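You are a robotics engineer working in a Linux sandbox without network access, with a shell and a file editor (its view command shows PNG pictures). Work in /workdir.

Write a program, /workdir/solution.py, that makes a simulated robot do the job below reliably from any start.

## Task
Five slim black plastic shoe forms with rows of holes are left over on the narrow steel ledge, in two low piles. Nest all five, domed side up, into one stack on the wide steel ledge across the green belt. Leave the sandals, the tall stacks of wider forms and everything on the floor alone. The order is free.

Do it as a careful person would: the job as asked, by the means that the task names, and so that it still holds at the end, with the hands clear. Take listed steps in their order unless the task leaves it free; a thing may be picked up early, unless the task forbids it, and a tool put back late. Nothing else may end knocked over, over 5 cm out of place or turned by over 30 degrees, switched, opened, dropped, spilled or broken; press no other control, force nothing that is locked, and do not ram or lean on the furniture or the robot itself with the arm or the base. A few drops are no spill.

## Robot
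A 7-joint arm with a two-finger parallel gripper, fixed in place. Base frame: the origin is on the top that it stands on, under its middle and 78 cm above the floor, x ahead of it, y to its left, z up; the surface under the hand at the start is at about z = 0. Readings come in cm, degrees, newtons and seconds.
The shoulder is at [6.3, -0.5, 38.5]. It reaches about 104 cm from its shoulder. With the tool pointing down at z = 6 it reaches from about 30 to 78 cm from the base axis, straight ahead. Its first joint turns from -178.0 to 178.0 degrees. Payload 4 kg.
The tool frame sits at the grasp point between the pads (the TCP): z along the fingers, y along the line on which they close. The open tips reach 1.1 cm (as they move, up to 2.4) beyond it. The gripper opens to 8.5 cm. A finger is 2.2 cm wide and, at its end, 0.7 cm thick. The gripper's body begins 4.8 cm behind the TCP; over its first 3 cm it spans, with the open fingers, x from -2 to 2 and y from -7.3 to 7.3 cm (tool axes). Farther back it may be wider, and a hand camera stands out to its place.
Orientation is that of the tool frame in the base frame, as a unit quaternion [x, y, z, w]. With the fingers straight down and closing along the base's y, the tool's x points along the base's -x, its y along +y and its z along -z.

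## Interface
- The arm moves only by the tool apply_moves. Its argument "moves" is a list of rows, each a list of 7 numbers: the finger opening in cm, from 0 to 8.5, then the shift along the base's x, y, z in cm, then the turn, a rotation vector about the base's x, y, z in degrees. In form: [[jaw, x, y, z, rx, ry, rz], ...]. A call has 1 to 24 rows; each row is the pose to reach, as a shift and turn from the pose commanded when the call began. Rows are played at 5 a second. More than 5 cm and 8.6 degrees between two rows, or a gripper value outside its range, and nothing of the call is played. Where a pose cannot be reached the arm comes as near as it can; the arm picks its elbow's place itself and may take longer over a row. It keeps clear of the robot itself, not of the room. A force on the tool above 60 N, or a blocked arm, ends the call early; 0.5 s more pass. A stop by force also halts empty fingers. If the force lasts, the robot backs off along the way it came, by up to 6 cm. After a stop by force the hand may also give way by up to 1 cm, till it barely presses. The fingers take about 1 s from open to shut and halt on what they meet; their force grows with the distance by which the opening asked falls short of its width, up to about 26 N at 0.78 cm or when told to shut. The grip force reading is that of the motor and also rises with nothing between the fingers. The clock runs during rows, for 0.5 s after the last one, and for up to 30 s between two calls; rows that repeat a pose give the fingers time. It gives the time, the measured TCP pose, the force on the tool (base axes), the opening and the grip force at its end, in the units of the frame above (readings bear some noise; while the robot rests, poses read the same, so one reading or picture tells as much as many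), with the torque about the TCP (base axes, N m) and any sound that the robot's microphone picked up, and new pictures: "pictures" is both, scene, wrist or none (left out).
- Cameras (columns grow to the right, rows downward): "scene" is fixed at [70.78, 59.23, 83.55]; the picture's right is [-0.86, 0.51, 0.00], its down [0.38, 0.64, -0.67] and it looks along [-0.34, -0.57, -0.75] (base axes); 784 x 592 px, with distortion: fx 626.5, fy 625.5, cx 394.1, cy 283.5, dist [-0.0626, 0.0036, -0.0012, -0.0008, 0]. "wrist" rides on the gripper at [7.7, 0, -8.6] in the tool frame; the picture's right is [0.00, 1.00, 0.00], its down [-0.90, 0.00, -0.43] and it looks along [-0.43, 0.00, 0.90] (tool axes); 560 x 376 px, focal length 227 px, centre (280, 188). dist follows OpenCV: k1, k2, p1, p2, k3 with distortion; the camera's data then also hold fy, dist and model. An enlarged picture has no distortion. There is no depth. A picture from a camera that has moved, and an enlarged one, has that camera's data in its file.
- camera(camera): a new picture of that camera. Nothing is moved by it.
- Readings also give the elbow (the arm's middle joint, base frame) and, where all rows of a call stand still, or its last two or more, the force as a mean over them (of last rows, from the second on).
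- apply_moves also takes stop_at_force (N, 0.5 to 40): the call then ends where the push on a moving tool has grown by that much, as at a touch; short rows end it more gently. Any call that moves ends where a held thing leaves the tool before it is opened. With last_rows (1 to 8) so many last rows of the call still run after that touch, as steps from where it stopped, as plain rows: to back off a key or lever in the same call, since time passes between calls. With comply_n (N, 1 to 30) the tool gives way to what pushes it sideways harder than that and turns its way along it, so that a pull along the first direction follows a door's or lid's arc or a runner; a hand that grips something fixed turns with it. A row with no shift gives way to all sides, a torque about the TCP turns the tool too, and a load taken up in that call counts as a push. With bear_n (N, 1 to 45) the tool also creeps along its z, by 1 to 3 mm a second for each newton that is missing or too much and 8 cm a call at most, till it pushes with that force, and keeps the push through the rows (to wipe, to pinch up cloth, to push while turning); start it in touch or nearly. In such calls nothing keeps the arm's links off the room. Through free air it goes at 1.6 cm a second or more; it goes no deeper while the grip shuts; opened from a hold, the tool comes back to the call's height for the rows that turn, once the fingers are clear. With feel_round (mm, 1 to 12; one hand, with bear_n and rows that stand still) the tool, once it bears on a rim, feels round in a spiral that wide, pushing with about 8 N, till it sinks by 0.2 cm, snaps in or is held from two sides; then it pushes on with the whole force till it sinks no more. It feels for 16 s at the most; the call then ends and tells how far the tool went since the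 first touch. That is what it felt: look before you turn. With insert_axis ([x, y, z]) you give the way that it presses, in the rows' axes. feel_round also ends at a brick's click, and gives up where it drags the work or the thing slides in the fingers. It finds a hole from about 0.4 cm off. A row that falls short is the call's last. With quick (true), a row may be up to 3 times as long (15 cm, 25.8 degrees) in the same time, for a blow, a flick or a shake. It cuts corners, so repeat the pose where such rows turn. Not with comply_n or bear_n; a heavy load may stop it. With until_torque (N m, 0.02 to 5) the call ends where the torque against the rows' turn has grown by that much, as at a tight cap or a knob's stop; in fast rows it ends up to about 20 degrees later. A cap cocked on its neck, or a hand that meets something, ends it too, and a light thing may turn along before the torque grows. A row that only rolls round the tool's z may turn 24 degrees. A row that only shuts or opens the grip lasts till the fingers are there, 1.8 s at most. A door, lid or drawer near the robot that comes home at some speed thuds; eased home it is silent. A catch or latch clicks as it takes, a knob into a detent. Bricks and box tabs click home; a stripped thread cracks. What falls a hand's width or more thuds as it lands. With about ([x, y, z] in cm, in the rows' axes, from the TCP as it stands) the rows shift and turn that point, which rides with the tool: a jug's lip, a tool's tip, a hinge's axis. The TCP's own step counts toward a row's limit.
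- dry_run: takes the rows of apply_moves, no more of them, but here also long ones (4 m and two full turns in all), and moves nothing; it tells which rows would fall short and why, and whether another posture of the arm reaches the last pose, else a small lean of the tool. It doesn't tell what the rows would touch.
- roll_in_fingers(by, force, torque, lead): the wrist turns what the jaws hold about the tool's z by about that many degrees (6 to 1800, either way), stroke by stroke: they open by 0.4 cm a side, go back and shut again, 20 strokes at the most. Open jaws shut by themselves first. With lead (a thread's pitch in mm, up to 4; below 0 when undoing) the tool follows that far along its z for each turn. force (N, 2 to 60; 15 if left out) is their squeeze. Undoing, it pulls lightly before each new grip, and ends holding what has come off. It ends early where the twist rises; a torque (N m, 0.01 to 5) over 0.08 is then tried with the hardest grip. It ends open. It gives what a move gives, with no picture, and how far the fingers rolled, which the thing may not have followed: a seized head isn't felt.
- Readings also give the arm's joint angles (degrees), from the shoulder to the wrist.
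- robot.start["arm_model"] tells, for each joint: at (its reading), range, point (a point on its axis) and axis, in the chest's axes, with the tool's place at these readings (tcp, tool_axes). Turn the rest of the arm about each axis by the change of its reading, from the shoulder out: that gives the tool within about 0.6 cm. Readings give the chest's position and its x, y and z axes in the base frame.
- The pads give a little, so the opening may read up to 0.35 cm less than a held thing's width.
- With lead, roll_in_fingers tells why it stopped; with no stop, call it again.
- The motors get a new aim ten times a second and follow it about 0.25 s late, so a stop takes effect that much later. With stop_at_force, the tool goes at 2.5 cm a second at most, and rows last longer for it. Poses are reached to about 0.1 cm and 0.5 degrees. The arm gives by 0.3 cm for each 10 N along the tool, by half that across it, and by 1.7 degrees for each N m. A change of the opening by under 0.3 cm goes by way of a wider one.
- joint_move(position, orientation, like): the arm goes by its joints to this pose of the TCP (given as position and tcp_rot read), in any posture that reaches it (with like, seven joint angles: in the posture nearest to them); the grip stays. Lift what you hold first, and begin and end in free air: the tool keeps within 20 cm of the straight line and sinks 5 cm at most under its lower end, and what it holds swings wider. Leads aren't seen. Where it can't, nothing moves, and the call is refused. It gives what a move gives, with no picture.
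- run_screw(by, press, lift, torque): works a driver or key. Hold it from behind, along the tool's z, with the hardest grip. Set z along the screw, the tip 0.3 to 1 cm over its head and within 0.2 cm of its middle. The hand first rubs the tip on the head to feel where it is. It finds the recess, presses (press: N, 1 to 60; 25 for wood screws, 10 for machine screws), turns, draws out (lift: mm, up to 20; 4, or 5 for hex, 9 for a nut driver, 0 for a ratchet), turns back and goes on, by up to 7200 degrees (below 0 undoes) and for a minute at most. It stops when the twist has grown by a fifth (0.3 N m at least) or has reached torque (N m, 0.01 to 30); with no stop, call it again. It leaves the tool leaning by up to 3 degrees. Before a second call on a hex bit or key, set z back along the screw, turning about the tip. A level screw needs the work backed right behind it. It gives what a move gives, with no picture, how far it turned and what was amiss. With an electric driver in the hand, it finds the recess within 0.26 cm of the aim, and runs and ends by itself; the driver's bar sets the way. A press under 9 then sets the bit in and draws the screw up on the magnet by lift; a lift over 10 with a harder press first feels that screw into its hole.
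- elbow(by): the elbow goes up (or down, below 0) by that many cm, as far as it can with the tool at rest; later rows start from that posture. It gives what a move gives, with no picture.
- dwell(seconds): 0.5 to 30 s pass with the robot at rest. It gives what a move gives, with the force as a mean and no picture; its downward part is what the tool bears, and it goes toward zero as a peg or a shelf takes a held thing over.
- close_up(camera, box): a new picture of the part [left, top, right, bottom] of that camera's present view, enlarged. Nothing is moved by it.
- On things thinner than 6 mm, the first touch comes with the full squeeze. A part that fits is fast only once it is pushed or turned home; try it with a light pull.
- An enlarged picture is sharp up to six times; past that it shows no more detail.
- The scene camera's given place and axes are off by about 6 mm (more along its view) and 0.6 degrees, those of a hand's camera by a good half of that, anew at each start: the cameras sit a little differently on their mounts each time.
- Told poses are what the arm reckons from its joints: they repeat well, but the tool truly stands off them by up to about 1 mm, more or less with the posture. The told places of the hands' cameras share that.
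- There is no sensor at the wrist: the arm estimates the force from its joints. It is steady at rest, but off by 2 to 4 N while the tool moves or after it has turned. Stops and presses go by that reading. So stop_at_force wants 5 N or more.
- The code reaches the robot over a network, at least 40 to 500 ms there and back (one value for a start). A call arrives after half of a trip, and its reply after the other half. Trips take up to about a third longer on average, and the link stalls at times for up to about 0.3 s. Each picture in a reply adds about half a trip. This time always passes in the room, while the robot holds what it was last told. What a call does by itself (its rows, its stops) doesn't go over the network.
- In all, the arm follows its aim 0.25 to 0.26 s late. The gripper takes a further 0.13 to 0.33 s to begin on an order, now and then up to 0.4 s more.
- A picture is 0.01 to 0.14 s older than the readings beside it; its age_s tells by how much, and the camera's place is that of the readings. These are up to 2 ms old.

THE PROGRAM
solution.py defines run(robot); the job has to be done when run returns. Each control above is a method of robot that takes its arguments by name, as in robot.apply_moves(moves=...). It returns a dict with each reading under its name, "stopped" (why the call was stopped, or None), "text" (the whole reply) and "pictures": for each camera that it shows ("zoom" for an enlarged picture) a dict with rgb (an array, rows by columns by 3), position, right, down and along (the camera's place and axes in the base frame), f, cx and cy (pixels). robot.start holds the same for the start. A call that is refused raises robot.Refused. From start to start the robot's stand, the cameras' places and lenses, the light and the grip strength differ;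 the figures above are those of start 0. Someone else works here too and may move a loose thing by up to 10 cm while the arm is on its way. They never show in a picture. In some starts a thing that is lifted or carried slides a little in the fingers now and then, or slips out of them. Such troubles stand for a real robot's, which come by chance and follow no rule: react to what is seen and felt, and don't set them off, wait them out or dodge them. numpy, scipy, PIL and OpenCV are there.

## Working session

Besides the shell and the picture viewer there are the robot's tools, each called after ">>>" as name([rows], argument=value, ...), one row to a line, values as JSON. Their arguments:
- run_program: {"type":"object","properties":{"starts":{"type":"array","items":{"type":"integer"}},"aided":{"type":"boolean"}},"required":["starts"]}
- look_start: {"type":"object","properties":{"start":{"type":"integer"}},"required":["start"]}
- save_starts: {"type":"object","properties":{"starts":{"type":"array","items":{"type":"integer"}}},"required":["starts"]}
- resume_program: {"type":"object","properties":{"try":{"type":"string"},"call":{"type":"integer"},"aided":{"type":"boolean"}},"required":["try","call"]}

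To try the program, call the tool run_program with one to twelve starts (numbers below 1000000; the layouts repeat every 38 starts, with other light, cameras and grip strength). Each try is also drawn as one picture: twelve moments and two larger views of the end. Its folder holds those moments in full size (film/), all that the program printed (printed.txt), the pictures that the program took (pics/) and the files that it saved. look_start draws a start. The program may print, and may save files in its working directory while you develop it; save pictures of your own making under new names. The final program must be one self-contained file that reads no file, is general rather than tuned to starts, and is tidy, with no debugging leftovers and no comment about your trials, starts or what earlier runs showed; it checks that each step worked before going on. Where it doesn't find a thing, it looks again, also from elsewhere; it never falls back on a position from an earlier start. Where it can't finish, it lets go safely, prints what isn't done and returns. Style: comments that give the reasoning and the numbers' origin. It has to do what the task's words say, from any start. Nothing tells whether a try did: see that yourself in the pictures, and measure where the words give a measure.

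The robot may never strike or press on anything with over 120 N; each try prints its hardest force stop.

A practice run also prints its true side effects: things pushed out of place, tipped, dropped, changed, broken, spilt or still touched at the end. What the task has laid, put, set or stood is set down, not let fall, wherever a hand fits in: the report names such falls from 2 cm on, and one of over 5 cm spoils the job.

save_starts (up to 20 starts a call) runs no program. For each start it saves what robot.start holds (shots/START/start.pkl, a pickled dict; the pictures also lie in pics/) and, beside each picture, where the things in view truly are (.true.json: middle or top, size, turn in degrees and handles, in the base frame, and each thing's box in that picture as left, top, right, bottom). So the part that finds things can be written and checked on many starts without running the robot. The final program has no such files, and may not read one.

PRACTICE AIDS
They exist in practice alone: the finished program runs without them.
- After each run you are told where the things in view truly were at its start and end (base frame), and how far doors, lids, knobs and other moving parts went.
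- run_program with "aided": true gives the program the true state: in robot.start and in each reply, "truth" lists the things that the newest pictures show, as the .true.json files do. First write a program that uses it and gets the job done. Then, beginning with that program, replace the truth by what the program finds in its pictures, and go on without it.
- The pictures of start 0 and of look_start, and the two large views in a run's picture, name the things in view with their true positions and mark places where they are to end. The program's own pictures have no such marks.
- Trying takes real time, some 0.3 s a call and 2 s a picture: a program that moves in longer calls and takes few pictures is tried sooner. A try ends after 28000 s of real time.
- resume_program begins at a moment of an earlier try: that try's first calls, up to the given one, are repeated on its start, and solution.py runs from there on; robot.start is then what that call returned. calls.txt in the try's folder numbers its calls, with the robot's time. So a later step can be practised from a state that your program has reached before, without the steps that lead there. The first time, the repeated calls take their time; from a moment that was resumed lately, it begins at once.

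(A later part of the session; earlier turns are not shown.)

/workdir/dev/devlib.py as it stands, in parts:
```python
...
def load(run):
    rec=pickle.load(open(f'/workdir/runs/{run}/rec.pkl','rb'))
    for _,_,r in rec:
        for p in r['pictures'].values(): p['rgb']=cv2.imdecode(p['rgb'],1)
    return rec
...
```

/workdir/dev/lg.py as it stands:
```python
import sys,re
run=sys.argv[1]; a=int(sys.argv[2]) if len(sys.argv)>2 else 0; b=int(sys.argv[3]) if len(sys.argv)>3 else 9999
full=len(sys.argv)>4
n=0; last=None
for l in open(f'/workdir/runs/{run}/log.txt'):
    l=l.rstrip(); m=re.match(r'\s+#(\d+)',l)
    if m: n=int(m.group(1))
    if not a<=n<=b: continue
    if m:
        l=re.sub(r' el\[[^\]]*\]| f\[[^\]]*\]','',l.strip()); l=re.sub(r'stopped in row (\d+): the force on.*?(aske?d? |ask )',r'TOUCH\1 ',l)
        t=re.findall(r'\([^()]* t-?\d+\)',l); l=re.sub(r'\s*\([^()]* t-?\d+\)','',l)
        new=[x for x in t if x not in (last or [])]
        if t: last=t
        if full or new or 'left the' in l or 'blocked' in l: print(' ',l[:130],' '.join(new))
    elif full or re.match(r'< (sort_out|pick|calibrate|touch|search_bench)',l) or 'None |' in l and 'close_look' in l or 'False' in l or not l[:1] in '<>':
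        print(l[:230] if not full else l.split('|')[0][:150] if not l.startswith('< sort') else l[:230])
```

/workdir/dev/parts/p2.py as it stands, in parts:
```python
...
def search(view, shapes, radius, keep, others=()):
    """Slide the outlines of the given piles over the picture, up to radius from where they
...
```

```bash
cd /workdir; cat dev/parts/p3.py dev/parts/devtail.py dev/parts/x1.py
```

```text
# ---------------------------------------------------------------- the bench

AXIS = np.array([6.0, 0.0])         # the arm's first joint, under its shoulder
# The map has cells of 1 cm and covers all that the arm reaches; its axes are x and y.
CELLS = np.stack(np.meshgrid(np.arange(-105.0, 116), np.arange(-110.0, 111), [0.0], indexing="ij"), axis=-1)[:, :, 0]
RADIUS = np.linalg.norm(CELLS[..., :2] - AXIS, axis=-1)
# The hand keeps to this sector: farther round, posts rise from the bench that the map doesn't hold.
FRONT = CELLS[..., 0] - AXIS[0] > RADIUS * np.cos(np.radians(65))
SANDAL_HEIGHT = 7.6
BLUE = 0.5                  # a sandal's blue tint is 0.7 and more, that of steel and belt under 0.3
LOAD_RADIUS = 7.5           # a held form with the fingers round it, from the form's middle
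OPEN_RADIUS = 8.5           # the same with open fingers
HAND_RADIUS = 13.0          # the same with the camera, which passes over sandals but not over tall things
AHEAD = 15.5                # a form this far ahead of the stack leaves room for the open hand
LOW = 2.5                   # a carried form's clearance: enough for it to slide and tip a little in the grip


class Unfinished(Exception):
    """The job can't go on; the message says why."""


def cell_of(place):
    index = np.round(np.asarray(place)[..., :2] - CELLS[0, 0, :2]).astype(int).clip(0, len(CELLS) - 1)
    return index[..., 0], index[..., 1]


def azimuth(place):
    return bearing(np.asarray(place)[:2] - AXIS)


def distance_to(mask):
    return ndimage.distance_transform_edt(~mask) if mask.any() else np.full(mask.shape, np.inf)


def footprint(pile):
    mask = np.zeros(RADIUS.shape, np.uint8)
    cv2.fillConvexPoly(mask, cv2.convexHull(np.stack(cell_of(pile.points())[::-1], axis=1).astype(np.int32)), 1)
    return mask > 0


def from_above(view, points, slant=1.3):
    """A view's log colours at points of the bench's top, and which of them it shows, within
    a circle of slant times the camera's height."""
    pixels, _ = view.project(points)
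    colours = np.log(cv2.GaussianBlur(view.rgb.astype(np.float32), (0, 0), 1.0) + 8)
    steep = np.linalg.norm((points - view.origin)[..., :2], axis=-1) < slant * view.origin[2]
    return sample(colours, pixels), view.shows(pixels) & steep


def tint(colours, channel):
    """By how much one channel of log colours stands out over the other two."""
    return 1.5 * (colours[..., channel] - colours.mean(axis=-1))


def line_direction(views):
    """The bearing across the bench: the one along which its long straight edges pile up best."""
    places, slopes = [], []
    for view in views:
        colours, shown = from_above(view, CELLS)
        slope = np.stack(np.gradient(colours.mean(axis=-1)), axis=-1)
        size = np.linalg.norm(slope, axis=-1)
        edge = ndimage.binary_erosion(shown) & (size > 0.04) & (distance_to(tint(colours, 2) > BLUE) > 3)
        places.append(CELLS[edge][:, :2])
        slopes.append(slope[edge] / size[edge, None])
    places, slopes = np.concatenate(places), np.concatenate(slopes)
    return max(np.arange(0, 180, 0.25), key=lambda angle: np.sum(np.bincount(
        (places @ unit(angle) + 200).astype(int), (slopes @ unit(angle)) ** 3) ** 2))


class Bench:
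    """Where the belt and the ledges run, and what stands on them."""

    def __init__(self, views):
        angle = line_direction(views)
        ruler = np.arange(-110, 110, 0.5)
        across, along = np.r_[unit(angle), 0], np.r_[unit(angle + 90), 0]
        strips = [from_above(view, ruler[::2, None, None] * along + ruler[:, None] * across) for view in views]
        colours, shown = (np.concatenate(part) for part in zip(*strips))
        colours = np.ma.array(colours, mask=np.repeat(~shown[..., None] | (tint(colours, 2) > BLUE)[..., None], 3, -1))

        def step(image, gap):
            """The median change over each line along the bench; 0 where under 40 cm of it are seen."""
            change = np.roll(image, -gap, axis=1) - np.roll(image, gap, axis=1)
            return np.ma.median(change, axis=0).filled(0) * (change.count(axis=0) > 40)

        # The belt is the band at which it gets greener and, 15 to 60 cm on, less green again.
        greener = step(tint(colours, 1), 2)
        width = ruler - ruler[:, None]
        score = np.sqrt(greener.clip(0)[:, None] * (-greener).clip(0)) * (width > 15) * (width < 60)
        if score.max() < 0.01:
            raise Unfinished("the green belt isn't seen")
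        belt = ruler[list(np.unravel_index(np.argmax(score), score.shape))]
        # Each ledge ends at the strongest line that runs 10 to 45 cm beside the belt.
        line = abs(step(colours.mean(axis=-1), 1)) + 3 * abs(step(tint(colours, 1), 1))
        ends = [ruler[np.argmax(line * (out > 10) * (out < 45))] for out in (belt[0] - ruler, ruler - belt[1])]
        narrow, wide = sorted([(ends[0], belt[0]), (belt[1], ends[1])], key=lambda band: band[1] - band[0])
        position = CELLS @ across
        # For each cell, how far it lies inside each band; below 0 is outside.
        self.narrow, self.wide, self.belt, self.top = (
            np.minimum(position - low, high - position) for low, high in (narrow, wide, belt, ends))
        # Forms can lie anywhere on the top, but the arm's own black stand isn't to be taken for one.
        self.ground = FRONT & (self.top > -2) & (RADIUS > 25) & (RADIUS < 98)
        self.sandals = np.zeros(RADIUS.shape, bool)
        self.tall = np.zeros(RADIUS.shape, bool)
        self.seen = np.zeros(RADIUS.shape, bool)
        self.busy = np.zeros(RADIUS.shape, bool)

    def update(self, views, piles, slant=1.3):
        """Map the things on the bench anew where these views show it. A thing hides the ground
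        behind it, so a cell is taken only if it looks so in all views that show it."""
        taken = np.ones((3,) + RADIUS.shape, bool)
        covered = np.zeros(RADIUS.shape, bool)
        for view in views:
            colours, shown = from_above(view, CELLS, slant)
            steel = shown & (self.top > 1) & (self.belt < -1)
            if not steel.any():
                continue
            colours = colours - np.median(colours[steel], axis=0)       # against the light and its colour cast
            sandal = ndimage.binary_fill_holes(ndimage.binary_closing(tint(colours, 2) > BLUE, iterations=2))
            other = steel & (distance_to(sandal) > 2) & ~view.covered_by(piles, view.project(CELLS)[0], 2)
            dark = colours.max(axis=-1) < -1.0
            bright = np.ptp(colours, axis=-1) > 0.5
            tall = ndimage.binary_closing(other & (dark | bright), iterations=2)
            # Bare steel is smooth. Many edges close together are a pale thing, such as a control box.
            edges = (abs(ndimage.laplace(colours.mean(axis=-1))) > 0.15) & ndimage.binary_erosion(other, iterations=2)
            busy = ndimage.uniform_filter(edges.astype(float), 7) > 0.2
            taken &= np.array([sandal, ndimage.binary_opening(tall), busy]) | ~shown
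            covered |= shown
        for layer, new in zip((self.sandals, self.tall, self.busy), taken):
            layer[covered] = (new & (self.top > -2))[covered]
        self.seen |= covered

    def travel_costs(self, piles):
        """For a form's middle at each cell: what a cm of way costs, and the height to keep."""
        cost = np.ones(RADIUS.shape)
        height = np.full(RADIUS.shape, LOW)
        things = [(self.sandals, SANDAL_HEIGHT + 1.5)]
        things += [(footprint(pile), pile.points()[:, 2].max() + 1.0) for pile in piles]
        for mask, over in things:
            room = distance_to(mask) - LOAD_RADIUS
            # A form that slips over a thing tumbles, so even a long way round is the better one.
            cost += 40 * (room < 0) + 3 * (1 - room / 5).clip(0, 1) ** 2
            height = np.maximum(height, over * (room < 0))
        room = distance_to(self.tall | self.busy | (~self.seen & (self.top > 0))) - HAND_RADIUS
        cost += (3 * (1 - room).clip(0)) ** 1.5
        cost += 4 * (8 - self.top).clip(0, 15) + 0.5 * (12 - self.top).clip(0, 4)      # keep off the rim: the floor is out of reach
        # The tool points straight down from 30 to 78 cm; beyond that it leans ever more.
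        cost += 20 * (31 - RADIUS).clip(0) + 0.15 * (RADIUS - 76).clip(0) + 20 * (RADIUS - 92).clip(0)
        return cost, height

    def ways_from(self, start, piles):
        cost, height = self.travel_costs(piles)
        index = np.arange(cost.size).reshape(cost.shape)
        inner = index[2:-2, 2:-2].ravel()
        hops = [(0, 1), (1, 0), (1, 1), (1, -1), (1, 2), (2, 1), (1, -2), (2, -1)]
        ends = [inner + a * cost.shape[1] + b for a, b in hops]
        weights = [np.hypot(*hop) * (cost.flat[inner] + cost.flat[end]) / 2 for hop, end in zip(hops, ends)]
        graph = sparse.csr_matrix((np.concatenate(weights), (np.tile(inner, len(hops)), np.concatenate(ends))),
                                  shape=(cost.size, cost.size))
        total, before = dijkstra(graph, directed=False, indices=index[cell_of(start)], return_predecessors=True)
        return total.reshape(cost.shape), before, height

    def route(self, start, goal, piles):
        """The cheapest way for a held form, in steps of 1 cm: x, y, and the height of its lowest point."""
        _, before, height = self.ways_from(start, piles)
        chain = [np.ravel_multi_index(cell_of(goal), height.shape)]
        while before[chain[-1]] >= 0:
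            chain.append(before[chain[-1]])
        way = np.array([start[:2], *CELLS.reshape(-1, 3)[chain[-2:0:-1], :2], goal[:2]])
        run = np.r_[0, np.cumsum(np.linalg.norm(np.diff(way, axis=0), axis=1))]
        steps = np.linspace(0, run[-1], int(run[-1]) + 2)
        way = np.stack([np.interp(steps, run, column) for column in way.T], axis=1)
        way[1:-1] = ndimage.gaussian_filter1d(way, 1.5, axis=0, mode="nearest")[1:-1]
        # The height changes by 1.5 cm a step at most, and always outside the thing that asks for it.
        return np.c_[way, (height[cell_of(way)] - 1.5 * abs(steps - steps[:, None])).max(axis=1)]

    def room(self, piles):
        """For each cell, the distance to the nearest thing. Tall ones count as 2.5 cm wider, for the camera."""
        low = np.any([self.sandals] + [footprint(pile) for pile in piles], axis=0)
        return np.minimum(distance_to(low), distance_to(self.tall) - 2.5)

    def ways_out(self, pile, others):
        """Shifts that would slide a pile to where the open hand fits round it, the best first:
        short, clear of things, off the bench's rim, and not up the step from the belt to a ledge."""
        room = self.room(others)
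        rim = pile.points()[:len(SHELL)][SHELL[:, 2] == 0]
        ways = []
        for shift in [length * np.r_[unit(angle), 0] for length in range(2, 26, 2) for angle in range(0, 360, 15)]:
            length, end = np.linalg.norm(shift), cell_of(pile.place + shift)
            if room[end] > OPEN_RADIUS + 1.5 and self.top[end] > 6:
                swept = cell_of(rim + np.linspace(0, 1, int(length) + 1)[:, None, None] * shift)
                climbs = (np.diff((self.belt[swept] > 0).astype(int), axis=0) < 0).any()
                ways.append((length + (1.5 - room[swept]).clip(0).sum() + 10 * climbs - 0.5 * min(self.top[end], 10), shift))
        return [shift for _, shift in sorted(ways, key=lambda way: way[0])]

    def bare_place(self, start, piles, for_stack):
        """A bare place with a short way to it. One for the stack lies in the middle of the wide
        ledge, in easy reach, and has room for a second form on the arm's side of it."""
        total = self.ways_from(start, piles)[0]
        room = np.minimum(self.room(piles), distance_to(self.busy | ~self.seen))
        good = FRONT & (room > OPEN_RADIUS + 1) & (self.top > 7) & (abs(self.belt) > 5) & (RADIUS > 34) & (RADIUS < 80)
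        if for_stack:
            ahead = CELLS[..., :2] - AHEAD * (CELLS[..., :2] - AXIS) / RADIUS.clip(1)[..., None]
            good &= (self.wide > 8) & (RADIUS > 47) & (RADIUS < 60) & (self.room([])[cell_of(ahead)] > OPEN_RADIUS + 1)
            total = total - 4 * self.wide - 4 * room.clip(0, 20)
        if not good.any():
            raise Unfinished("no bare place to set a form down is in reach")
        place = CELLS[np.unravel_index(np.argmin(np.where(good, total, np.inf)), total.shape)]
        return Pile.standing(place, azimuth(place) + 180)

    def suits_stack(self, pile):
        """Whether more forms can be nested on a pile where it stands."""
        cell, ahead = cell_of(pile.place), cell_of(pile.place + AHEAD * pile.axes[:, 1])
        return (pile.stands and self.wide[cell] > 6 and RADIUS[cell] < 70 and 29 < RADIUS[ahead] < 70
                and self.top[ahead] > 5 and self.room([])[ahead] > LOAD_RADIUS
                and abs(wrap(pile.heading - azimuth(pile.place))) > 110)


def dark_spots(view, region):
    """Places in a region of the map where the view shows something dark of a form's size."""
    colours, shown = from_above(view, CELLS + 2 * UP)
    # Closing with a square wider than a form gives the ground's brightness, be it steel or belt.
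    value = ndimage.median_filter(np.where(shown, colours.max(axis=-1), 9), 3)
    darkness = (ndimage.grey_closing(value, 13) - value).clip(0, 0.6) * shown * (tint(colours, 2) < BLUE)
    darkness = ndimage.gaussian_filter(darkness, 2.2)
    return CELLS[(darkness == ndimage.maximum_filter(darkness, 7)) & (darkness > 0.12) & region & shown]


def find_piles(views, region, known):
    """All standing piles with their middle in a region of the map, besides the known ones."""
    found = list(known)
    for view in views:
        for spot in dark_spots(view, region):
            if all(apart(spot, other.place) > 4 for other in found):
                pile = find_standing(view, spot, 5, 2, UNCOUNTED)
                if (support(pile) > 0.75 and pile.count <= FORMS + 1 and region[cell_of(pile.place)]
                        and all(apart(pile.place, other.place) > 5 for other in found)):
                    found.append(pile)
    return found[len(known):]



# ---- development only
import pickle, traceback, time
_LOG = []; _REC = []
def _slim(r): return [t for t in r.get('truth') or [] if t['name'].startswith('slim')]
def _d(p):
    if isinstance(p, Pile): return 'P(%.1f,%.1f,%.1f h%.0f t%.0f n%.2f s%.2f)' % (*p.place, p.heading, np.degrees(np.arccos(np.clip(p.axes[2,2],-1,1))), p.rise/PITCH+1, support(p) if p.tally is not None else 0)
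    if isinstance(p, (list, tuple)): return '[' + ' '.join(_d(q) for q in p) + ']'
    if isinstance(p, np.ndarray): return str(p.round(1).tolist()) if p.size < 7 else 'arr'
    if isinstance(p, View): return 'view'
    return str(p)
class _Proxy:
    def __init__(s, robot): s.r = robot; s.start = robot.start; s.Refused = robot.Refused; s.n = 0
    def __getattr__(s, name):
        def call(**k):
            r = getattr(s.r, name)(**k); s.n += 1
            q = dict(r); q['pictures'] = {c: dict(p, rgb=cv2.imencode('.png', p['rgb'])[1]) for c, p in (r.get('pictures') or {}).items()}
            _REC.append((name, k, q))
            if 'position' in r:
                _LOG.append('      #%d %s%s t%.1f p%s w%.2f f%s J7 %.0f el%s %s%s %s' % (s.n, name[:5], len(k.get('moves', [])), r['clock'], r['position'], r['gripper_width'], r['contact_force'], r['joint angles'][6], np.round(r['elbow']).tolist(), 'PIC ' if r.get('pictures') else '', (r['stopped'] or '')[:70],
                    ' '.join('(%.1f,%.1f,%.1f y%.0f t%.0f)' % (*t['centre'], t['yaw'], t['tilt']) for t in _slim(r)) if r.get('pictures') else ''))
            return r
        return call
def _trace(name):
    f = getattr(Job, name)
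    def g(self, *a, **k):
        _LOG.append('> %s %s' % (name, _d(a)))
        out = f(self, *a, **k)
        _LOG.append('< %s %s | %s' % (name, _d(out), _d(self.piles)) + (' mount ' + str(self.mount.round(2)) if name == 'calibrate' else ''))
        _COUNT[name] = _COUNT.get(name, 0) + 1
        return out
    setattr(Job, name, g)
_COUNT = {}
for _n in [n for n, f in vars(Job).items() if callable(f) and n not in ('__init__', 'look', 'look_at', 'look_round', 'sweep', 'swap', 'work', 'besides', 'in_hand', 'grippable', 'lower', 'lift_off')]: _trace(_n)
_run = run
def run(robot):
    p = _Proxy(robot)
    try: _run(p)
    except Exception: _LOG.append(traceback.format_exc()); print(traceback.format_exc()[-500:])
    print('calls', p.n, {k: v for k, v in _COUNT.items() if k in ('pick', 'sort_out', 'slide', 'let_go', 'account_for_all')}, 'lost', sum('left the tool' in (r.get('stopped') or '') for _, _, r in _REC))
    open('log.txt', 'w').write('\n'.join(_LOG) + '\n'); pickle.dump(_REC, open('rec.pkl', 'wb')); pickle.dump(robot.start, open('start.pkl', 'wb'))

def _work(self):
    arm=self.arm
    self.survey()
    self.move_one()
    def truth():
        self.look(*leaned(arm.place*[1,1,0]+[0,0,22],arm.place*[1,1,0]+[0,0,22], hand(azimuth(arm.place)+180)))
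        T=[t for t in arm.reply['truth'] if t['name'].startswith('slim')]
        t=min(T,key=lambda t:apart(t['centre'],arm.place)); return Pile.standing(t['centre'],t['yaw']+90),t
    p,t=truth()
    n=np.r_[unit(-45),0]; s=np.r_[unit(45),0]
    for d,rel in [((0,8),1),((0,-8),1),(-1,2),(14*s,0),(12*s,0),(-12*s,0),(21*n,0),(4*s+2*n,0),(-5*s,0),((0,5),1),(-12*n,0)]:
        if rel==2:
            self.piles=[p]; p=self.count_by_touch(p); h=self.pick(p); self.carry(h,Pile.standing([47,50],135)); self.let_go(); p,t=truth(); continue
        d=p.axes@np.r_[d,0] if rel else d
        pl,ax=dome_pose(p); arm.travel(pl-5*ax[:,2],ax)
        self.slide(p,d)
        q,t=truth(); print('want',d[:2].round(1),'got',(q.place-p.place)[:2].round(1),'turn %.0f tilt %.0f z%.1f'%(wrap(q.heading-p.heading),t['tilt'],t['centre'][2]),'lean %.0f'%np.degrees(np.arccos(-ax[2,2]))); p=q
Job.work=_work
```

```bash
cd /workdir; python3 dev/lg.py 019_start30 | cut -c1-250 | head -70; cat runs/019_start30/printed.txt | head -20
```

```text
  #1 apply22 t5.0 p[38.15, 38.34, 47.96] w8.52 J7 -1 PIC (74.1,-1.7,3.6 y33 t0) (74.1,-1.7,2.9 y33 t0) (74.0,-1.7,2.3 y33 t0) (60.1,-18.5,3.0 y92 t0) (60.0,-18.5,2.3 y92 t0)
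< calibrate None | [] mount [ 0.09  0.29 -0.34 -0.27  0.02 -0.08]
< sort_out None | [P(74.1,-1.8,0.0 h123 t0 n3.00 s0.99)]
< sort_out None | [P(74.1,-1.8,0.0 h123 t0 n3.00 s0.99) P(60.1,-18.5,0.0 h-178 t0 n2.00 s0.99)]
< touch P(74.1,-1.8,0.0 h123 t0 n3.02 s0.00) | [P(60.1,-18.5,0.0 h-178 t0 n2.00 s0.99) P(74.1,-1.8,0.0 h123 t0 n3.00 s1.00)]
  #21 apply2 t83.0 p[74.08, -1.64, 12.06] w8.52 J7 -47 PIC (74.1,-1.7,2.3 y33 t0)
< pick P(-1.8,0.0,1.4 h-180 t180 n1.00 s0.00) | [P(60.1,-18.5,0.0 h-178 t0 n2.00 s0.99) P(74.1,-1.8,0.0 h123 t0 n2.00 s0.00)]
  #25 apply22 t95.0 p[83.35, 22.1, 6.03] w4.40 J7 4 stopped in row 18: the held thing left the tool; the commanded pose is 
< carry False | [P(60.1,-18.5,0.0 h-178 t0 n2.00 s0.99) P(74.1,-1.8,0.0 h123 t0 n2.00 s0.00)]
  #29 apply19 t104.5 p[81.24, 10.16, 21.94] w8.52 J7 -69 PIC (83.8,21.9,2.2 y94 t2)
< sort_out None | [P(60.1,-18.5,0.0 h-178 t0 n2.00 s0.99) P(74.1,-1.8,0.0 h123 t0 n2.00 s0.00) P(83.8,21.8,0.0 h-175 t0 n1.00 s0.96)]
< touch P(83.8,21.7,0.0 h-174 t0 n0.70 s0.00) | [P(60.1,-18.5,0.0 h-178 t0 n2.00 s0.99) P(74.1,-1.8,0.0 h123 t0 n2.00 s0.00) P(83.8,21.7,0.0 h-174 t0 n1.00 s0.99)]
  #40 apply2 t132.9 p[81.94, 21.26, 10.56] w8.52 J7 -4 PIC (83.9,21.9,2.2 y95 t2)
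< pick P(-2.4,0.0,1.1 h180 t158 n1.00 s0.00) | [P(60.1,-18.5,0.0 h-178 t0 n2.00 s0.99) P(74.1,-1.8,0.0 h123 t0 n2.00 s0.00)]
  #52 apply4 t158.4 p[43.01, 46.08, 10.91] w8.52 J7 4 PIC (43.0,46.1,2.3 y140 t0)
< touch P(43.1,46.0,0.0 h-130 t0 n1.13 s0.00) | [P(60.1,-18.5,0.0 h-178 t0 n2.00 s0.99) P(74.1,-1.8,0.0 h123 t0 n2.00 s0.00) P(43.1,46.0,0.0 h-130 t0 n1.00 s1.00)]
  #58 apply2 t169.1 p[43.04, 46.07, 10.84] w8.52 J7 2 PIC (43.1,46.1,2.3 y140 t0)
< touch P(74.1,-1.8,0.0 h123 t0 n2.10 s0.00) | [P(60.1,-18.5,0.0 h-178 t0 n2.00 s0.99) P(43.1,46.1,0.0 h-130 t0 n1.00 s1.00) P(74.1,-1.8,0.0 h123 t0 n2.00 s0.99)]
< pick P(-1.8,0.0,1.3 h-180 t180 n1.00 s0.00) | [P(60.1,-18.5,0.0 h-178 t0 n2.00 s0.99) P(43.1,46.1,0.0 h-130 t0 n1.00 s1.00) P(74.1,-1.8,0.0 h123 t0 n1.00 s0.00)]
  #74 apply5 t211.9 p[37.88, 39.8, 3.9] w7.08 J7 12 PIC (37.0,38.0,4.2 y139 t11) (74.1,-1.6,2.3 y33 t0)
  #80 apply2 t220.7 p[43.16, 46.09, 11.44] w8.52 J7 8 PIC (43.2,46.2,2.3 y138 t0) (43.0,46.0,2.9 y138 t0)
< touch P(43.2,46.1,0.0 h-132 t0 n2.06 s0.00) | [P(60.1,-18.5,0.0 h-178 t0 n2.00 s0.99) P(74.1,-1.8,0.0 h123 t0 n1.00 s0.00) P(43.2,46.1,0.0 h-132 t0 n2.00 s0.96)]
  #86 apply2 t231.2 p[43.14, 46.21, 11.39] w8.48 J7 5 PIC (43.2,46.3,2.3 y138 t0) (43.0,46.1,2.9 y138 t0)
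< touch P(74.2,-1.7,0.0 h123 t0 n1.06 s0.00) | [P(60.1,-18.5,0.0 h-178 t0 n2.00 s0.99) P(43.2,46.2,0.0 h-132 t0 n2.00 s0.96) P(74.2,-1.7,0.0 h123 t0 n1.00 s0.96)]
  #95 apply2 t253.2 p[74.16, -1.72, 10.8] w8.52 J7 -42 PIC (74.2,-1.6,2.3 y33 t0)
< pick P(-1.8,-0.0,1.6 h-180 t180 n1.00 s0.00) | [P(60.1,-18.5,0.0 h-178 t0 n2.00 s0.99) P(43.2,46.2,0.0 h-132 t0 n2.00 s0.96)]
  #101 apply22 t265.6 p[82.86, 6.29, 6.21] w1.84 J7 -23 stopped in row 9: the held thing left the tool; the commanded pose is 
< carry False | [P(60.1,-18.5,0.0 h-178 t0 n2.00 s0.99) P(43.2,46.2,0.0 h-132 t0 n2.00 s0.96)]
  #105 apply15 t275.9 p[79.89, -5.08, 22.06] w8.52 J7 -66 PIC (82.6,8.5,2.3 y66 t0)
< sort_out None | [P(60.1,-18.5,0.0 h-178 t0 n2.00 s0.99) P(43.2,46.2,0.0 h-132 t0 n2.00 s0.96) P(82.6,8.4,0.0 h156 t0 n1.00 s1.00)]
< touch P(82.6,8.4,0.0 h157 t0 n1.02 s0.00) | [P(60.1,-18.5,0.0 h-178 t0 n2.00 s0.99) P(43.2,46.2,0.0 h-132 t0 n2.00 s0.96) P(82.6,8.4,0.0 h157 t0 n1.00 s0.97)]
  #116 apply2 t304.6 p[81.47, 8.33, 10.73] w8.52 J7 -21 PIC (82.8,8.6,2.3 y66 t0)
< pick P(-2.2,-0.0,1.3 h-180 t164 n1.00 s0.00) | [P(60.1,-18.5,0.0 h-178 t0 n2.00 s0.99) P(43.2,46.2,0.0 h-132 t0 n2.00 s0.96)]
  #124 apply5 t326.4 p[37.8, 40.07, 5.03] w7.28 J7 21 PIC (36.5,38.7,5.5 y138 t0)
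  #130 apply4 t335.8 p[43.2, 46.21, 12.1] w8.52 J7 10 PIC (43.4,46.5,2.3 y138 t0) (43.2,46.3,2.9 y138 t0) (43.3,46.4,3.5 y138 t0)
< touch P(43.4,46.5,0.0 h-132 t0 n2.99 s0.00) | [P(60.1,-18.5,0.0 h-178 t0 n2.00 s0.99) P(43.4,46.5,0.0 h-132 t0 n3.00 s0.97)]
  #136 apply2 t346.1 p[43.42, 46.42, 12.04] w8.52 J7 8 PIC (43.4,46.6,2.3 y138 t0) (43.3,46.4,2.9 y138 t0)
< touch P(60.1,-18.5,0.0 h-178 t0 n2.12 s0.00) | [P(43.5,46.5,0.0 h-132 t0 n3.00 s0.96) P(60.1,-18.5,0.0 h-178 t0 n2.00 s1.00)]
  #145 apply2 t368.3 p[60.14, -18.58, 11.52] w8.48 J7 40 PIC (60.1,-18.5,2.9 y92 t0) (60.1,-18.5,2.3 y92 t0)
< pick P(-1.9,-0.0,1.4 h180 t180 n1.00 s0.00) | [P(43.5,46.5,0.0 h-132 t0 n3.00 s0.96) P(60.1,-18.5,0.0 h-178 t0 n1.00 s0.00)]
  #149 apply22 t377.9 p[63.23, -8.91, 6.91] w0.80 J7 32 stopped in row 9: the held thing left the tool; the commanded pose is 
< carry False | [P(43.5,46.5,0.0 h-132 t0 n3.00 s0.96) P(60.1,-18.5,0.0 h-178 t0 n1.00 s0.00)]
  #153 apply21 t387.9 p[61.39, -20.0, 22.02] w8.52 J7 -48 PIC (59.4,-9.2,1.3 y-126 t168) (60.1,-18.6,2.3 y91 t0)
< sort_out None | [P(43.5,46.5,0.0 h-132 t0 n3.00 s0.96) P(60.1,-18.7,0.0 h-178 t0 n1.00 s0.98) P(59.0,-9.0,3.4 h144 t168 n1.00 s0.94)]
< touch P(60.1,-18.7,0.0 h-179 t0 n1.13 s0.00) | [P(43.5,46.5,0.0 h-132 t0 n3.00 s0.96) P(59.0,-9.0,3.4 h144 t168 n1.00 s0.94) P(60.1,-18.7,0.0 h-179 t0 n1.00 s0.97)]
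< touch P(60.1,-18.6,0.0 h-179 t0 n1.39 s0.00) | [P(43.5,46.5,0.0 h-132 t0 n3.00 s0.96) P(59.0,-9.0,3.4 h144 t168 n1.00 s0.94) P(60.1,-18.6,0.0 h-179 t0 n1.00 s0.97)]
  #178 apply21 t459.9 p[65.18, -22.39, 22.0] w8.52 J7 -56 PIC (59.3,-7.5,1.3 y-65 t168) (73.9,-7.9,2.3 y52 t0)
< sort_out None | [P(43.5,46.5,0.0 h-132 t0 n3.00 s0.96) P(73.9,-7.9,0.0 h142 t0 n1.00 s0.99) P(58.9,-7.7,3.4 h-156 t168 n1.00 s0.96)]
< touch P(73.9,-7.9,0.0 h142 t0 n1.10 s0.00) | [P(43.5,46.5,0.0 h-132 t0 n3.00 s0.96) P(58.9,-7.7,3.4 h-156 t168 n1.00 s0.96) P(73.9,-7.9,0.0 h142 t0 n1.00 s0.97)]
< touch P(73.9,-8.0,0.0 h143 t0 n1.54 s0.00) | [P(43.5,46.5,0.0 h-132 t0 n3.00 s0.96) P(58.9,-7.7,3.4 h-156 t168 n1.00 s0.96) P(73.9,-8.0,0.0 h143 t0 n1.00 s0.96)]
  #197 apply15 t512.2 p[73.3, -18.56, 22.04] w8.52 J7 -69 PIC (76.0,-7.8,2.3 y56 t0)
< sort_out None | [P(43.5,46.5,0.0 h-132 t0 n3.00 s0.96) P(58.9,-7.7,3.4 h-156 t168 n1.00 s0.96) P(76.0,-7.9,0.0 h146 t0 n1.00 s0.99)]
< touch P(76.0,-7.9,0.0 h146 t0 n1.17 s0.00) | [P(43.5,46.5,0.0 h-132 t0 n3.00 s0.96) P(58.9,-7.7,3.4 h-156 t168 n1.00 s0.96) P(76.0,-7.9,0.0 h146 t0 n1.00 s0.96)]
< pick P(-1.9,0.0,1.6 h-180 t179 n1.00 s0.00) | [P(43.5,46.5,0.0 h-132 t0 n3.00 s0.96) P(58.9,-7.7,3.4 h-156 t168 n1.00 s0.96)]
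  #214 apply22 t557.1 p[81.07, 27.2, 5.87] w1.44 J7 4 stopped in row 22: the held thing left the tool; the commanded pose is 
< carry False | [P(43.5,46.5,0.0 h-132 t0 n3.00 s0.96) P(58.9,-7.7,3.4 h-156 t168 n1.00 s0.96)]
  #218 apply19 t566.8 p[80.06, 14.84, 22.05] w8.52 J7 -68 PIC (81.7,25.9,2.0 y110 t0)
< sort_out None | [P(43.5,46.5,0.0 h-132 t0 n3.00 s0.96) P(58.9,-7.7,3.4 h-156 t168 n1.00 s0.96) P(81.7,25.8,0.0 h-159 t0 n1.00 s0.00)]
< touch P(81.7,25.8,0.0 h-159 t0 n0.58 s0.00) | [P(43.5,46.5,0.0 h-132 t0 n3.00 s0.96) P(58.9,-7.7,3.4 h-156 t168 n1.00 s0.96) P(81.7,25.8,0.0 h-159 t0 n1.00 s0.96)]
  #229 apply2 t600.0 p[80.01, 25.23, 10.59] w8.52 J7 8 PIC (81.7,25.9,2.0 y111 t0)
< pick P(-2.2,0.0,0.9 h-180 t160 n1.00 s0.00) | [P(43.5,46.5,0.0 h-132 t0 n3.00 s0.96) P(58.9,-7.7,3.4 h-156 t168 n1.00 s0.96)]
  #237 apply5 t621.2 p[38.02, 40.46, 5.4] w7.32 J7 22 PIC (36.8,39.1,5.9 y138 t0)
  #243 apply4 t630.6 p[43.49, 46.48, 12.56] w8.52 J7 4 PIC (43.7,46.9,2.3 y138 t0) (43.5,46.7,2.9 y138 t0) (43.6,46.7,3.5 y138 t0) (43.6,46.8,4.1 y138 t0)
< touch P(43.8,46.8,0.0 h-133 t0 n3.99 s0.00) | [P(58.9,-7.7,3.4 h-156 t168 n1.00 s0.96) P(43.8,46.8,0.0 h-133 t0 n4.00 s0.97)]
  #249 apply2 t641.4 p[43.75, 46.86, 12.68] w8.48 J7 4 PIC (43.7,46.9,2.3 y137 t0) (43.6,46.7,2.9 y137 t0) (43.6,46.7,3.5 y137 t0) (43.6,46.8,4.1 y137 t0)
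Left a form where it lies: a form lies on its side or back
Not done: 4 of 5 forms are nested on the wide ledge, and 0 can't be found
calls 252 {'sort_out': 8, 'pick': 8, 'let_go': 6, 'slide': 2} lost 4
```

```bash
cd /workdir; python3 dev/lg.py 019_start30 144 160 f | cut -c1-220; python3 dev/lg.py 019_start31 | grep -n -i -B6 -A6 "blocked\|force on\|60" | cut -c1-200 | head -5; grep -n "stopped" runs/019_start31/log.txt | cut -c1-250 | grep -v "the force on" | head -20; grep -n " f\[" runs/019_start31/log.txt | python3 -c "
import sys,re
for l in sys.stdin:
    m=re.search(r' f\[([^\]]*)\]',l); f=eval('['+m.group(1)+']')
    if sum(x*x for x in f)**.5>14: print(l[:260])"
```

```text
  #144 apply3 t367.2 p[60.11, -18.5, 11.44] w8.48 J7 40 
> close_look [P(60.1,-18.5,0.0 h-178 t0 n2.00 s0.00) arr]
  #145 apply2 t368.3 p[60.14, -18.58, 11.52] w8.48 J7 40 PIC (43.4,46.6,2.3 y138 t0) (43.3,46.4,2.9 y138 t0) (43.3,46.4,3.5 y138 t0) (60.1,-18.5,2.9 y92 t0) (60.1,-18.5,2.3 y92 t0)
< close_look P(60.1,-18.5,0.0 h-178 t0 n2.00 s1.00) 
< count_by_touch P(60.1,-18.5,0.0 h-178 t0 n2.00 s1.00) 
> pick [P(60.1,-18.5,0.0 h-178 t0 n2.00 s1.00)]
  #146 apply1 t369.3 p[61.81, -18.39, 11.31] w8.48 J7 38 
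  #147 apply19 t373.7 p[61.96, -18.49, 1.92] w8.48 J7 40 
  #148 apply3 t375.5 p[61.97, -18.47, 1.96] w7.44 J7 40 
< pick P(-1.9,-0.0,1.4 h180 t180 n1.00 s0.00) 
< fetch P(-1.9,-0.0,1.4 h180 t180 n1.00 s0.00) 
> deliver [P(-1.9,-0.0,1.4 h180 t180 n1.00 s0.00) P(33.0,35.0,0.0 h-132 t0 n1.00 s0.00) P(43.5,46.5,0.0 h-132 t0 n3.00 s0.96)]
> carry [P(-1.9,-0.0,1.4 h180 t180 n1.00 s0.00) P(33.0,35.0,0.0 h-132 t0 n1.00 s0.00)]
  #149 apply22 t377.9 p[63.23, -8.91, 6.91] w0.80 J7 32 stopped in row 9: the held thing left the tool; the commanded pose is 
< carry False 
> let_go []
  #150 apply3 t379.7 p[63.21, -9.19, 7.01] w2.28 J7 32 
  #151 apply2 t380.9 p[63.19, -9.15, 11.94] w2.28 J7 30 
  #152 apply3 t383.1 p[63.21, -9.16, 11.97] w8.52 J7 30 
< let_go None 
> sort_out [[63.2, -9.2, 12.0]]
  #153 apply21 t387.9 p[61.39, -20.0, 22.02] w8.52 J7 -48 PIC (59.4,-9.2,1.3 y-126 t168) (60.1,-18.6,2.3 y91 t0)
  #154 apply17 t392.0 p[63.71, -9.22, 23.17] w8.52 J7 24 PIC 
  #155 apply17 t396.2 p[64.94, 1.66, 21.99] w8.52 J7 75 PIC 
< sort_out None | [P(43.5,46.5,0.0 h-132 t0 n3.00 s0.96) P(60.1,-18.7,0.0 h-178 t0 n1.00 s0.98) P(59.0,-9.0,3.4 h144 t168 n1.00 s0.94)]
< deliver None 
< move_one None 
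> move_one [[P(60.1,-18.7,0.0 h-178 t0 n1.00 s0.98) P(59.0,-9.0,3.4 h144 t168 n1.00 s0.94)]]
> fetch [P(59.0,-9.0,3.4 h144 t168 n1.00 s0.94) P(33.0,35.0,0.0 h-132 t0 n1.00 s0.00)]
  #156 apply13 t404.2 p[71.46, 32.16, 35.94] w8.52 J7 11 PIC 
  #157 apply17 t408.4 p[55.76, -8.47, 35.95] w8.52 J7 16 PIC 
> bring_out [P(59.0,-9.0,3.4 h144 t168 n1.00 s0.94)]
> let_go []
  #158 apply3 t409.8 p[55.76, -8.45, 35.93] w8.52 J7 16 
  #159 apply2 t410.8 p[53.7, -8.18, 40.45] w8.52 J7 10 
  #160 apply3 t412.0 p[53.7, -8.19, 40.42] w8.52 J7 10 
< let_go None 
< move_one None 
> move_one [[P(60.1,-18.7,0.0 h-178 t0 n1.00 s0.98)]]
> fetch [P(60.1,-18.7,0.0 h-178 t0 n1.00 s0.98) P(33.0,35.0,0.0 h-132 t0 n1.00 s0.00)]
50-  #200 apply20 t554.7 p[44.69, 4.5, 3.69] w5.64 J7 55 stopped in row 14: the held thing left the tool; the commanded pose is 
51-< carry False | [P(65.7,-9.9,0.0 h173 t0 n3.00 s0.99) P(56.6,57.3,0.0 h2 t0 n1.00 s0.00)]
52-  #204 apply20 t564.3 p[45.92, -6.48, 22.04] w8.53 J7 -21 PIC (42.0,4.0,2.0 y99 t0)
53-< sort_out None | [P(65.7,-9.9,0.0 h173 t0 n3.00 s0.99) P(56.6,57.3,0.0 h2 t0 n1.00 s0.00) P(42.1,4.0,0.0 h-171 t0 n1.00 s0.93)]
54-< touch P(42.1,4.0,0.0 h-171 t0 n0.64 s0.00) | [P(65.7,-9.9,0.0 h173 t0 n3.00 s0.99) P(56.6,57.3,0.0 h2 t0 n1.00 s0.00) P(42.1,4.0,0.0 h-171 t0 n1.00 s0.90)]
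62:      #35 apply22 t134.0 p[35.87, 16.37, 3.88] w5.73 f[4.5, -2.5, 1.5] J7 54 el[32.0, 18.0, 66.0] stopped in row 22: the held thing left the tool; the commanded pose is 
316:      #159 apply22 t439.0 p[35.93, 16.64, 3.66] w0.00 f[0.8, -2.4, -0.4] J7 16 el[33.0, 18.0, 65.0] stopped in row 21: the held thing left the tool; the commanded pose is 
399:      #200 apply20 t554.7 p[44.69, 4.5, 3.69] w5.64 f[-0.5, 1.3, 1.5] J7 55 el[37.0, 10.0, 65.0] stopped in row 14: the held thing left the tool; the commanded pose is 
442:      #221 apply9 t607.4 p[51.78, -5.66, 3.61] w0.00 f[0.8, -3.1, 0.9] J7 50 el[41.0, 10.0, 60.0] stopped in row 9: the held thing left the tool; the commanded pose is  
583:      #290 apply22 t780.2 p[52.98, 55.94, 4.21] w5.28 f[0.2, -0.4, 0.0] J7 107 el[31.0, 33.0, 46.0] stopped in row 6: the held thing left the tool; the commanded pose is  
629:      #314 apply22 t846.9 p[47.02, 44.82, 6.7] w0.00 f[2.3, 0.4, 1.7] J7 29 el[29.0, 31.0, 56.0] stopped in row 21: the held thing left the tool; the commanded pose is 
673:      #336 apply22 t905.9 p[35.52, 30.06, 3.85] w0.00 f[-0.2, 1.3, -0.3] J7 30 el[27.0, 26.0, 65.0] stopped in row 13: the held thing left the tool; the commanded pose is 
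716:      #357 apply22 t960.7 p[37.51, 35.11, 4.08] w5.45 f[-0.4, 0.6, 1.3] J7 50 el[26.0, 28.0, 63.0] stopped in row 4: the held thing left the tool; the commanded pose is  
761:      #380 apply5 t1022.8 p[52.48, -7.95, 4.04] w5.56 f[0.8, 1.4, 2.8] J7 33 el[41.0, 1.0, 62.0] stopped in row 5: the held thing left the tool; the commanded pose is  
```

View /workdir/runs/019_start30/film.png

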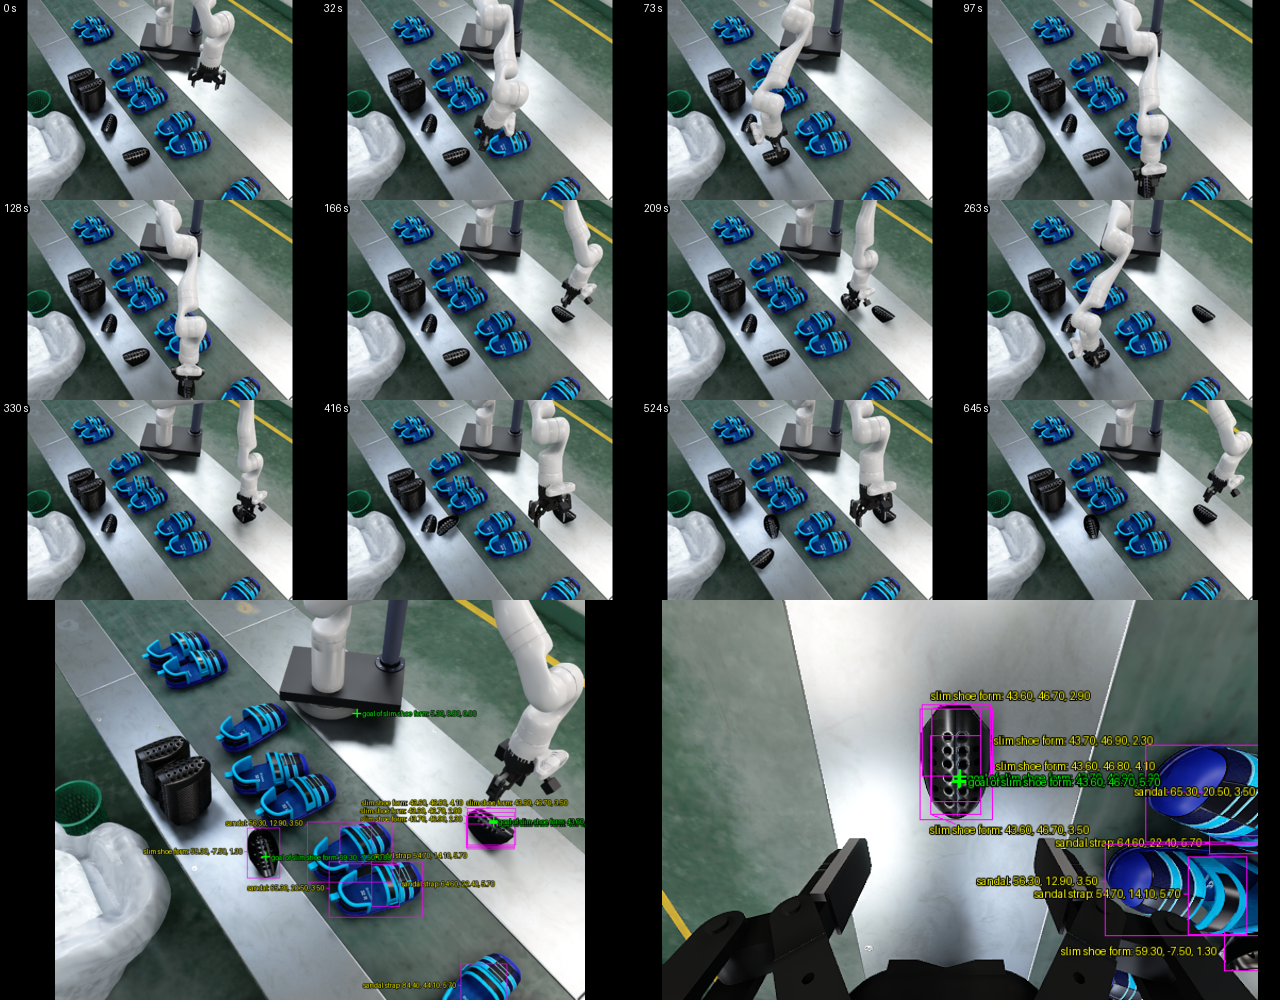

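```bash
cd /workdir; python3 - <<'E'
import pickle,re
R=pickle.load(open('runs/019_start31/rec.pkl','rb'))
for i,(n,k,r) in enumerate(R):
    s=r.get('stopped')
    if s and 'left the tool' not in s and 'stop_at_force' not in k: print(i+1,n,s, r['position'], r['contact_force'])
    elif s and 'left the tool' not in s and ('60' in s or 'block' in s): print('*',i+1,n,s, r['position'], r['contact_force'])
E
cat runs/019_start31/printed.txt | head; ls runs/019_start31
```

```text
109 apply_moves stopped in row 17: the force on the tool passed its limit at 60 N (the readings are from after the stop); the commanded pose is now the measured one [34.67, 25.0, 5.67] [1.6, 1.2, 1.9]
Done: five forms are nested on the wide ledge.
calls 417 {'sort_out': 16, 'pick': 15, 'let_go': 11, 'slide': 2} lost 9
calls.txt
film
film.png
log.txt
pics
printed.txt
rec.pkl
solution.py
start.pkl
```

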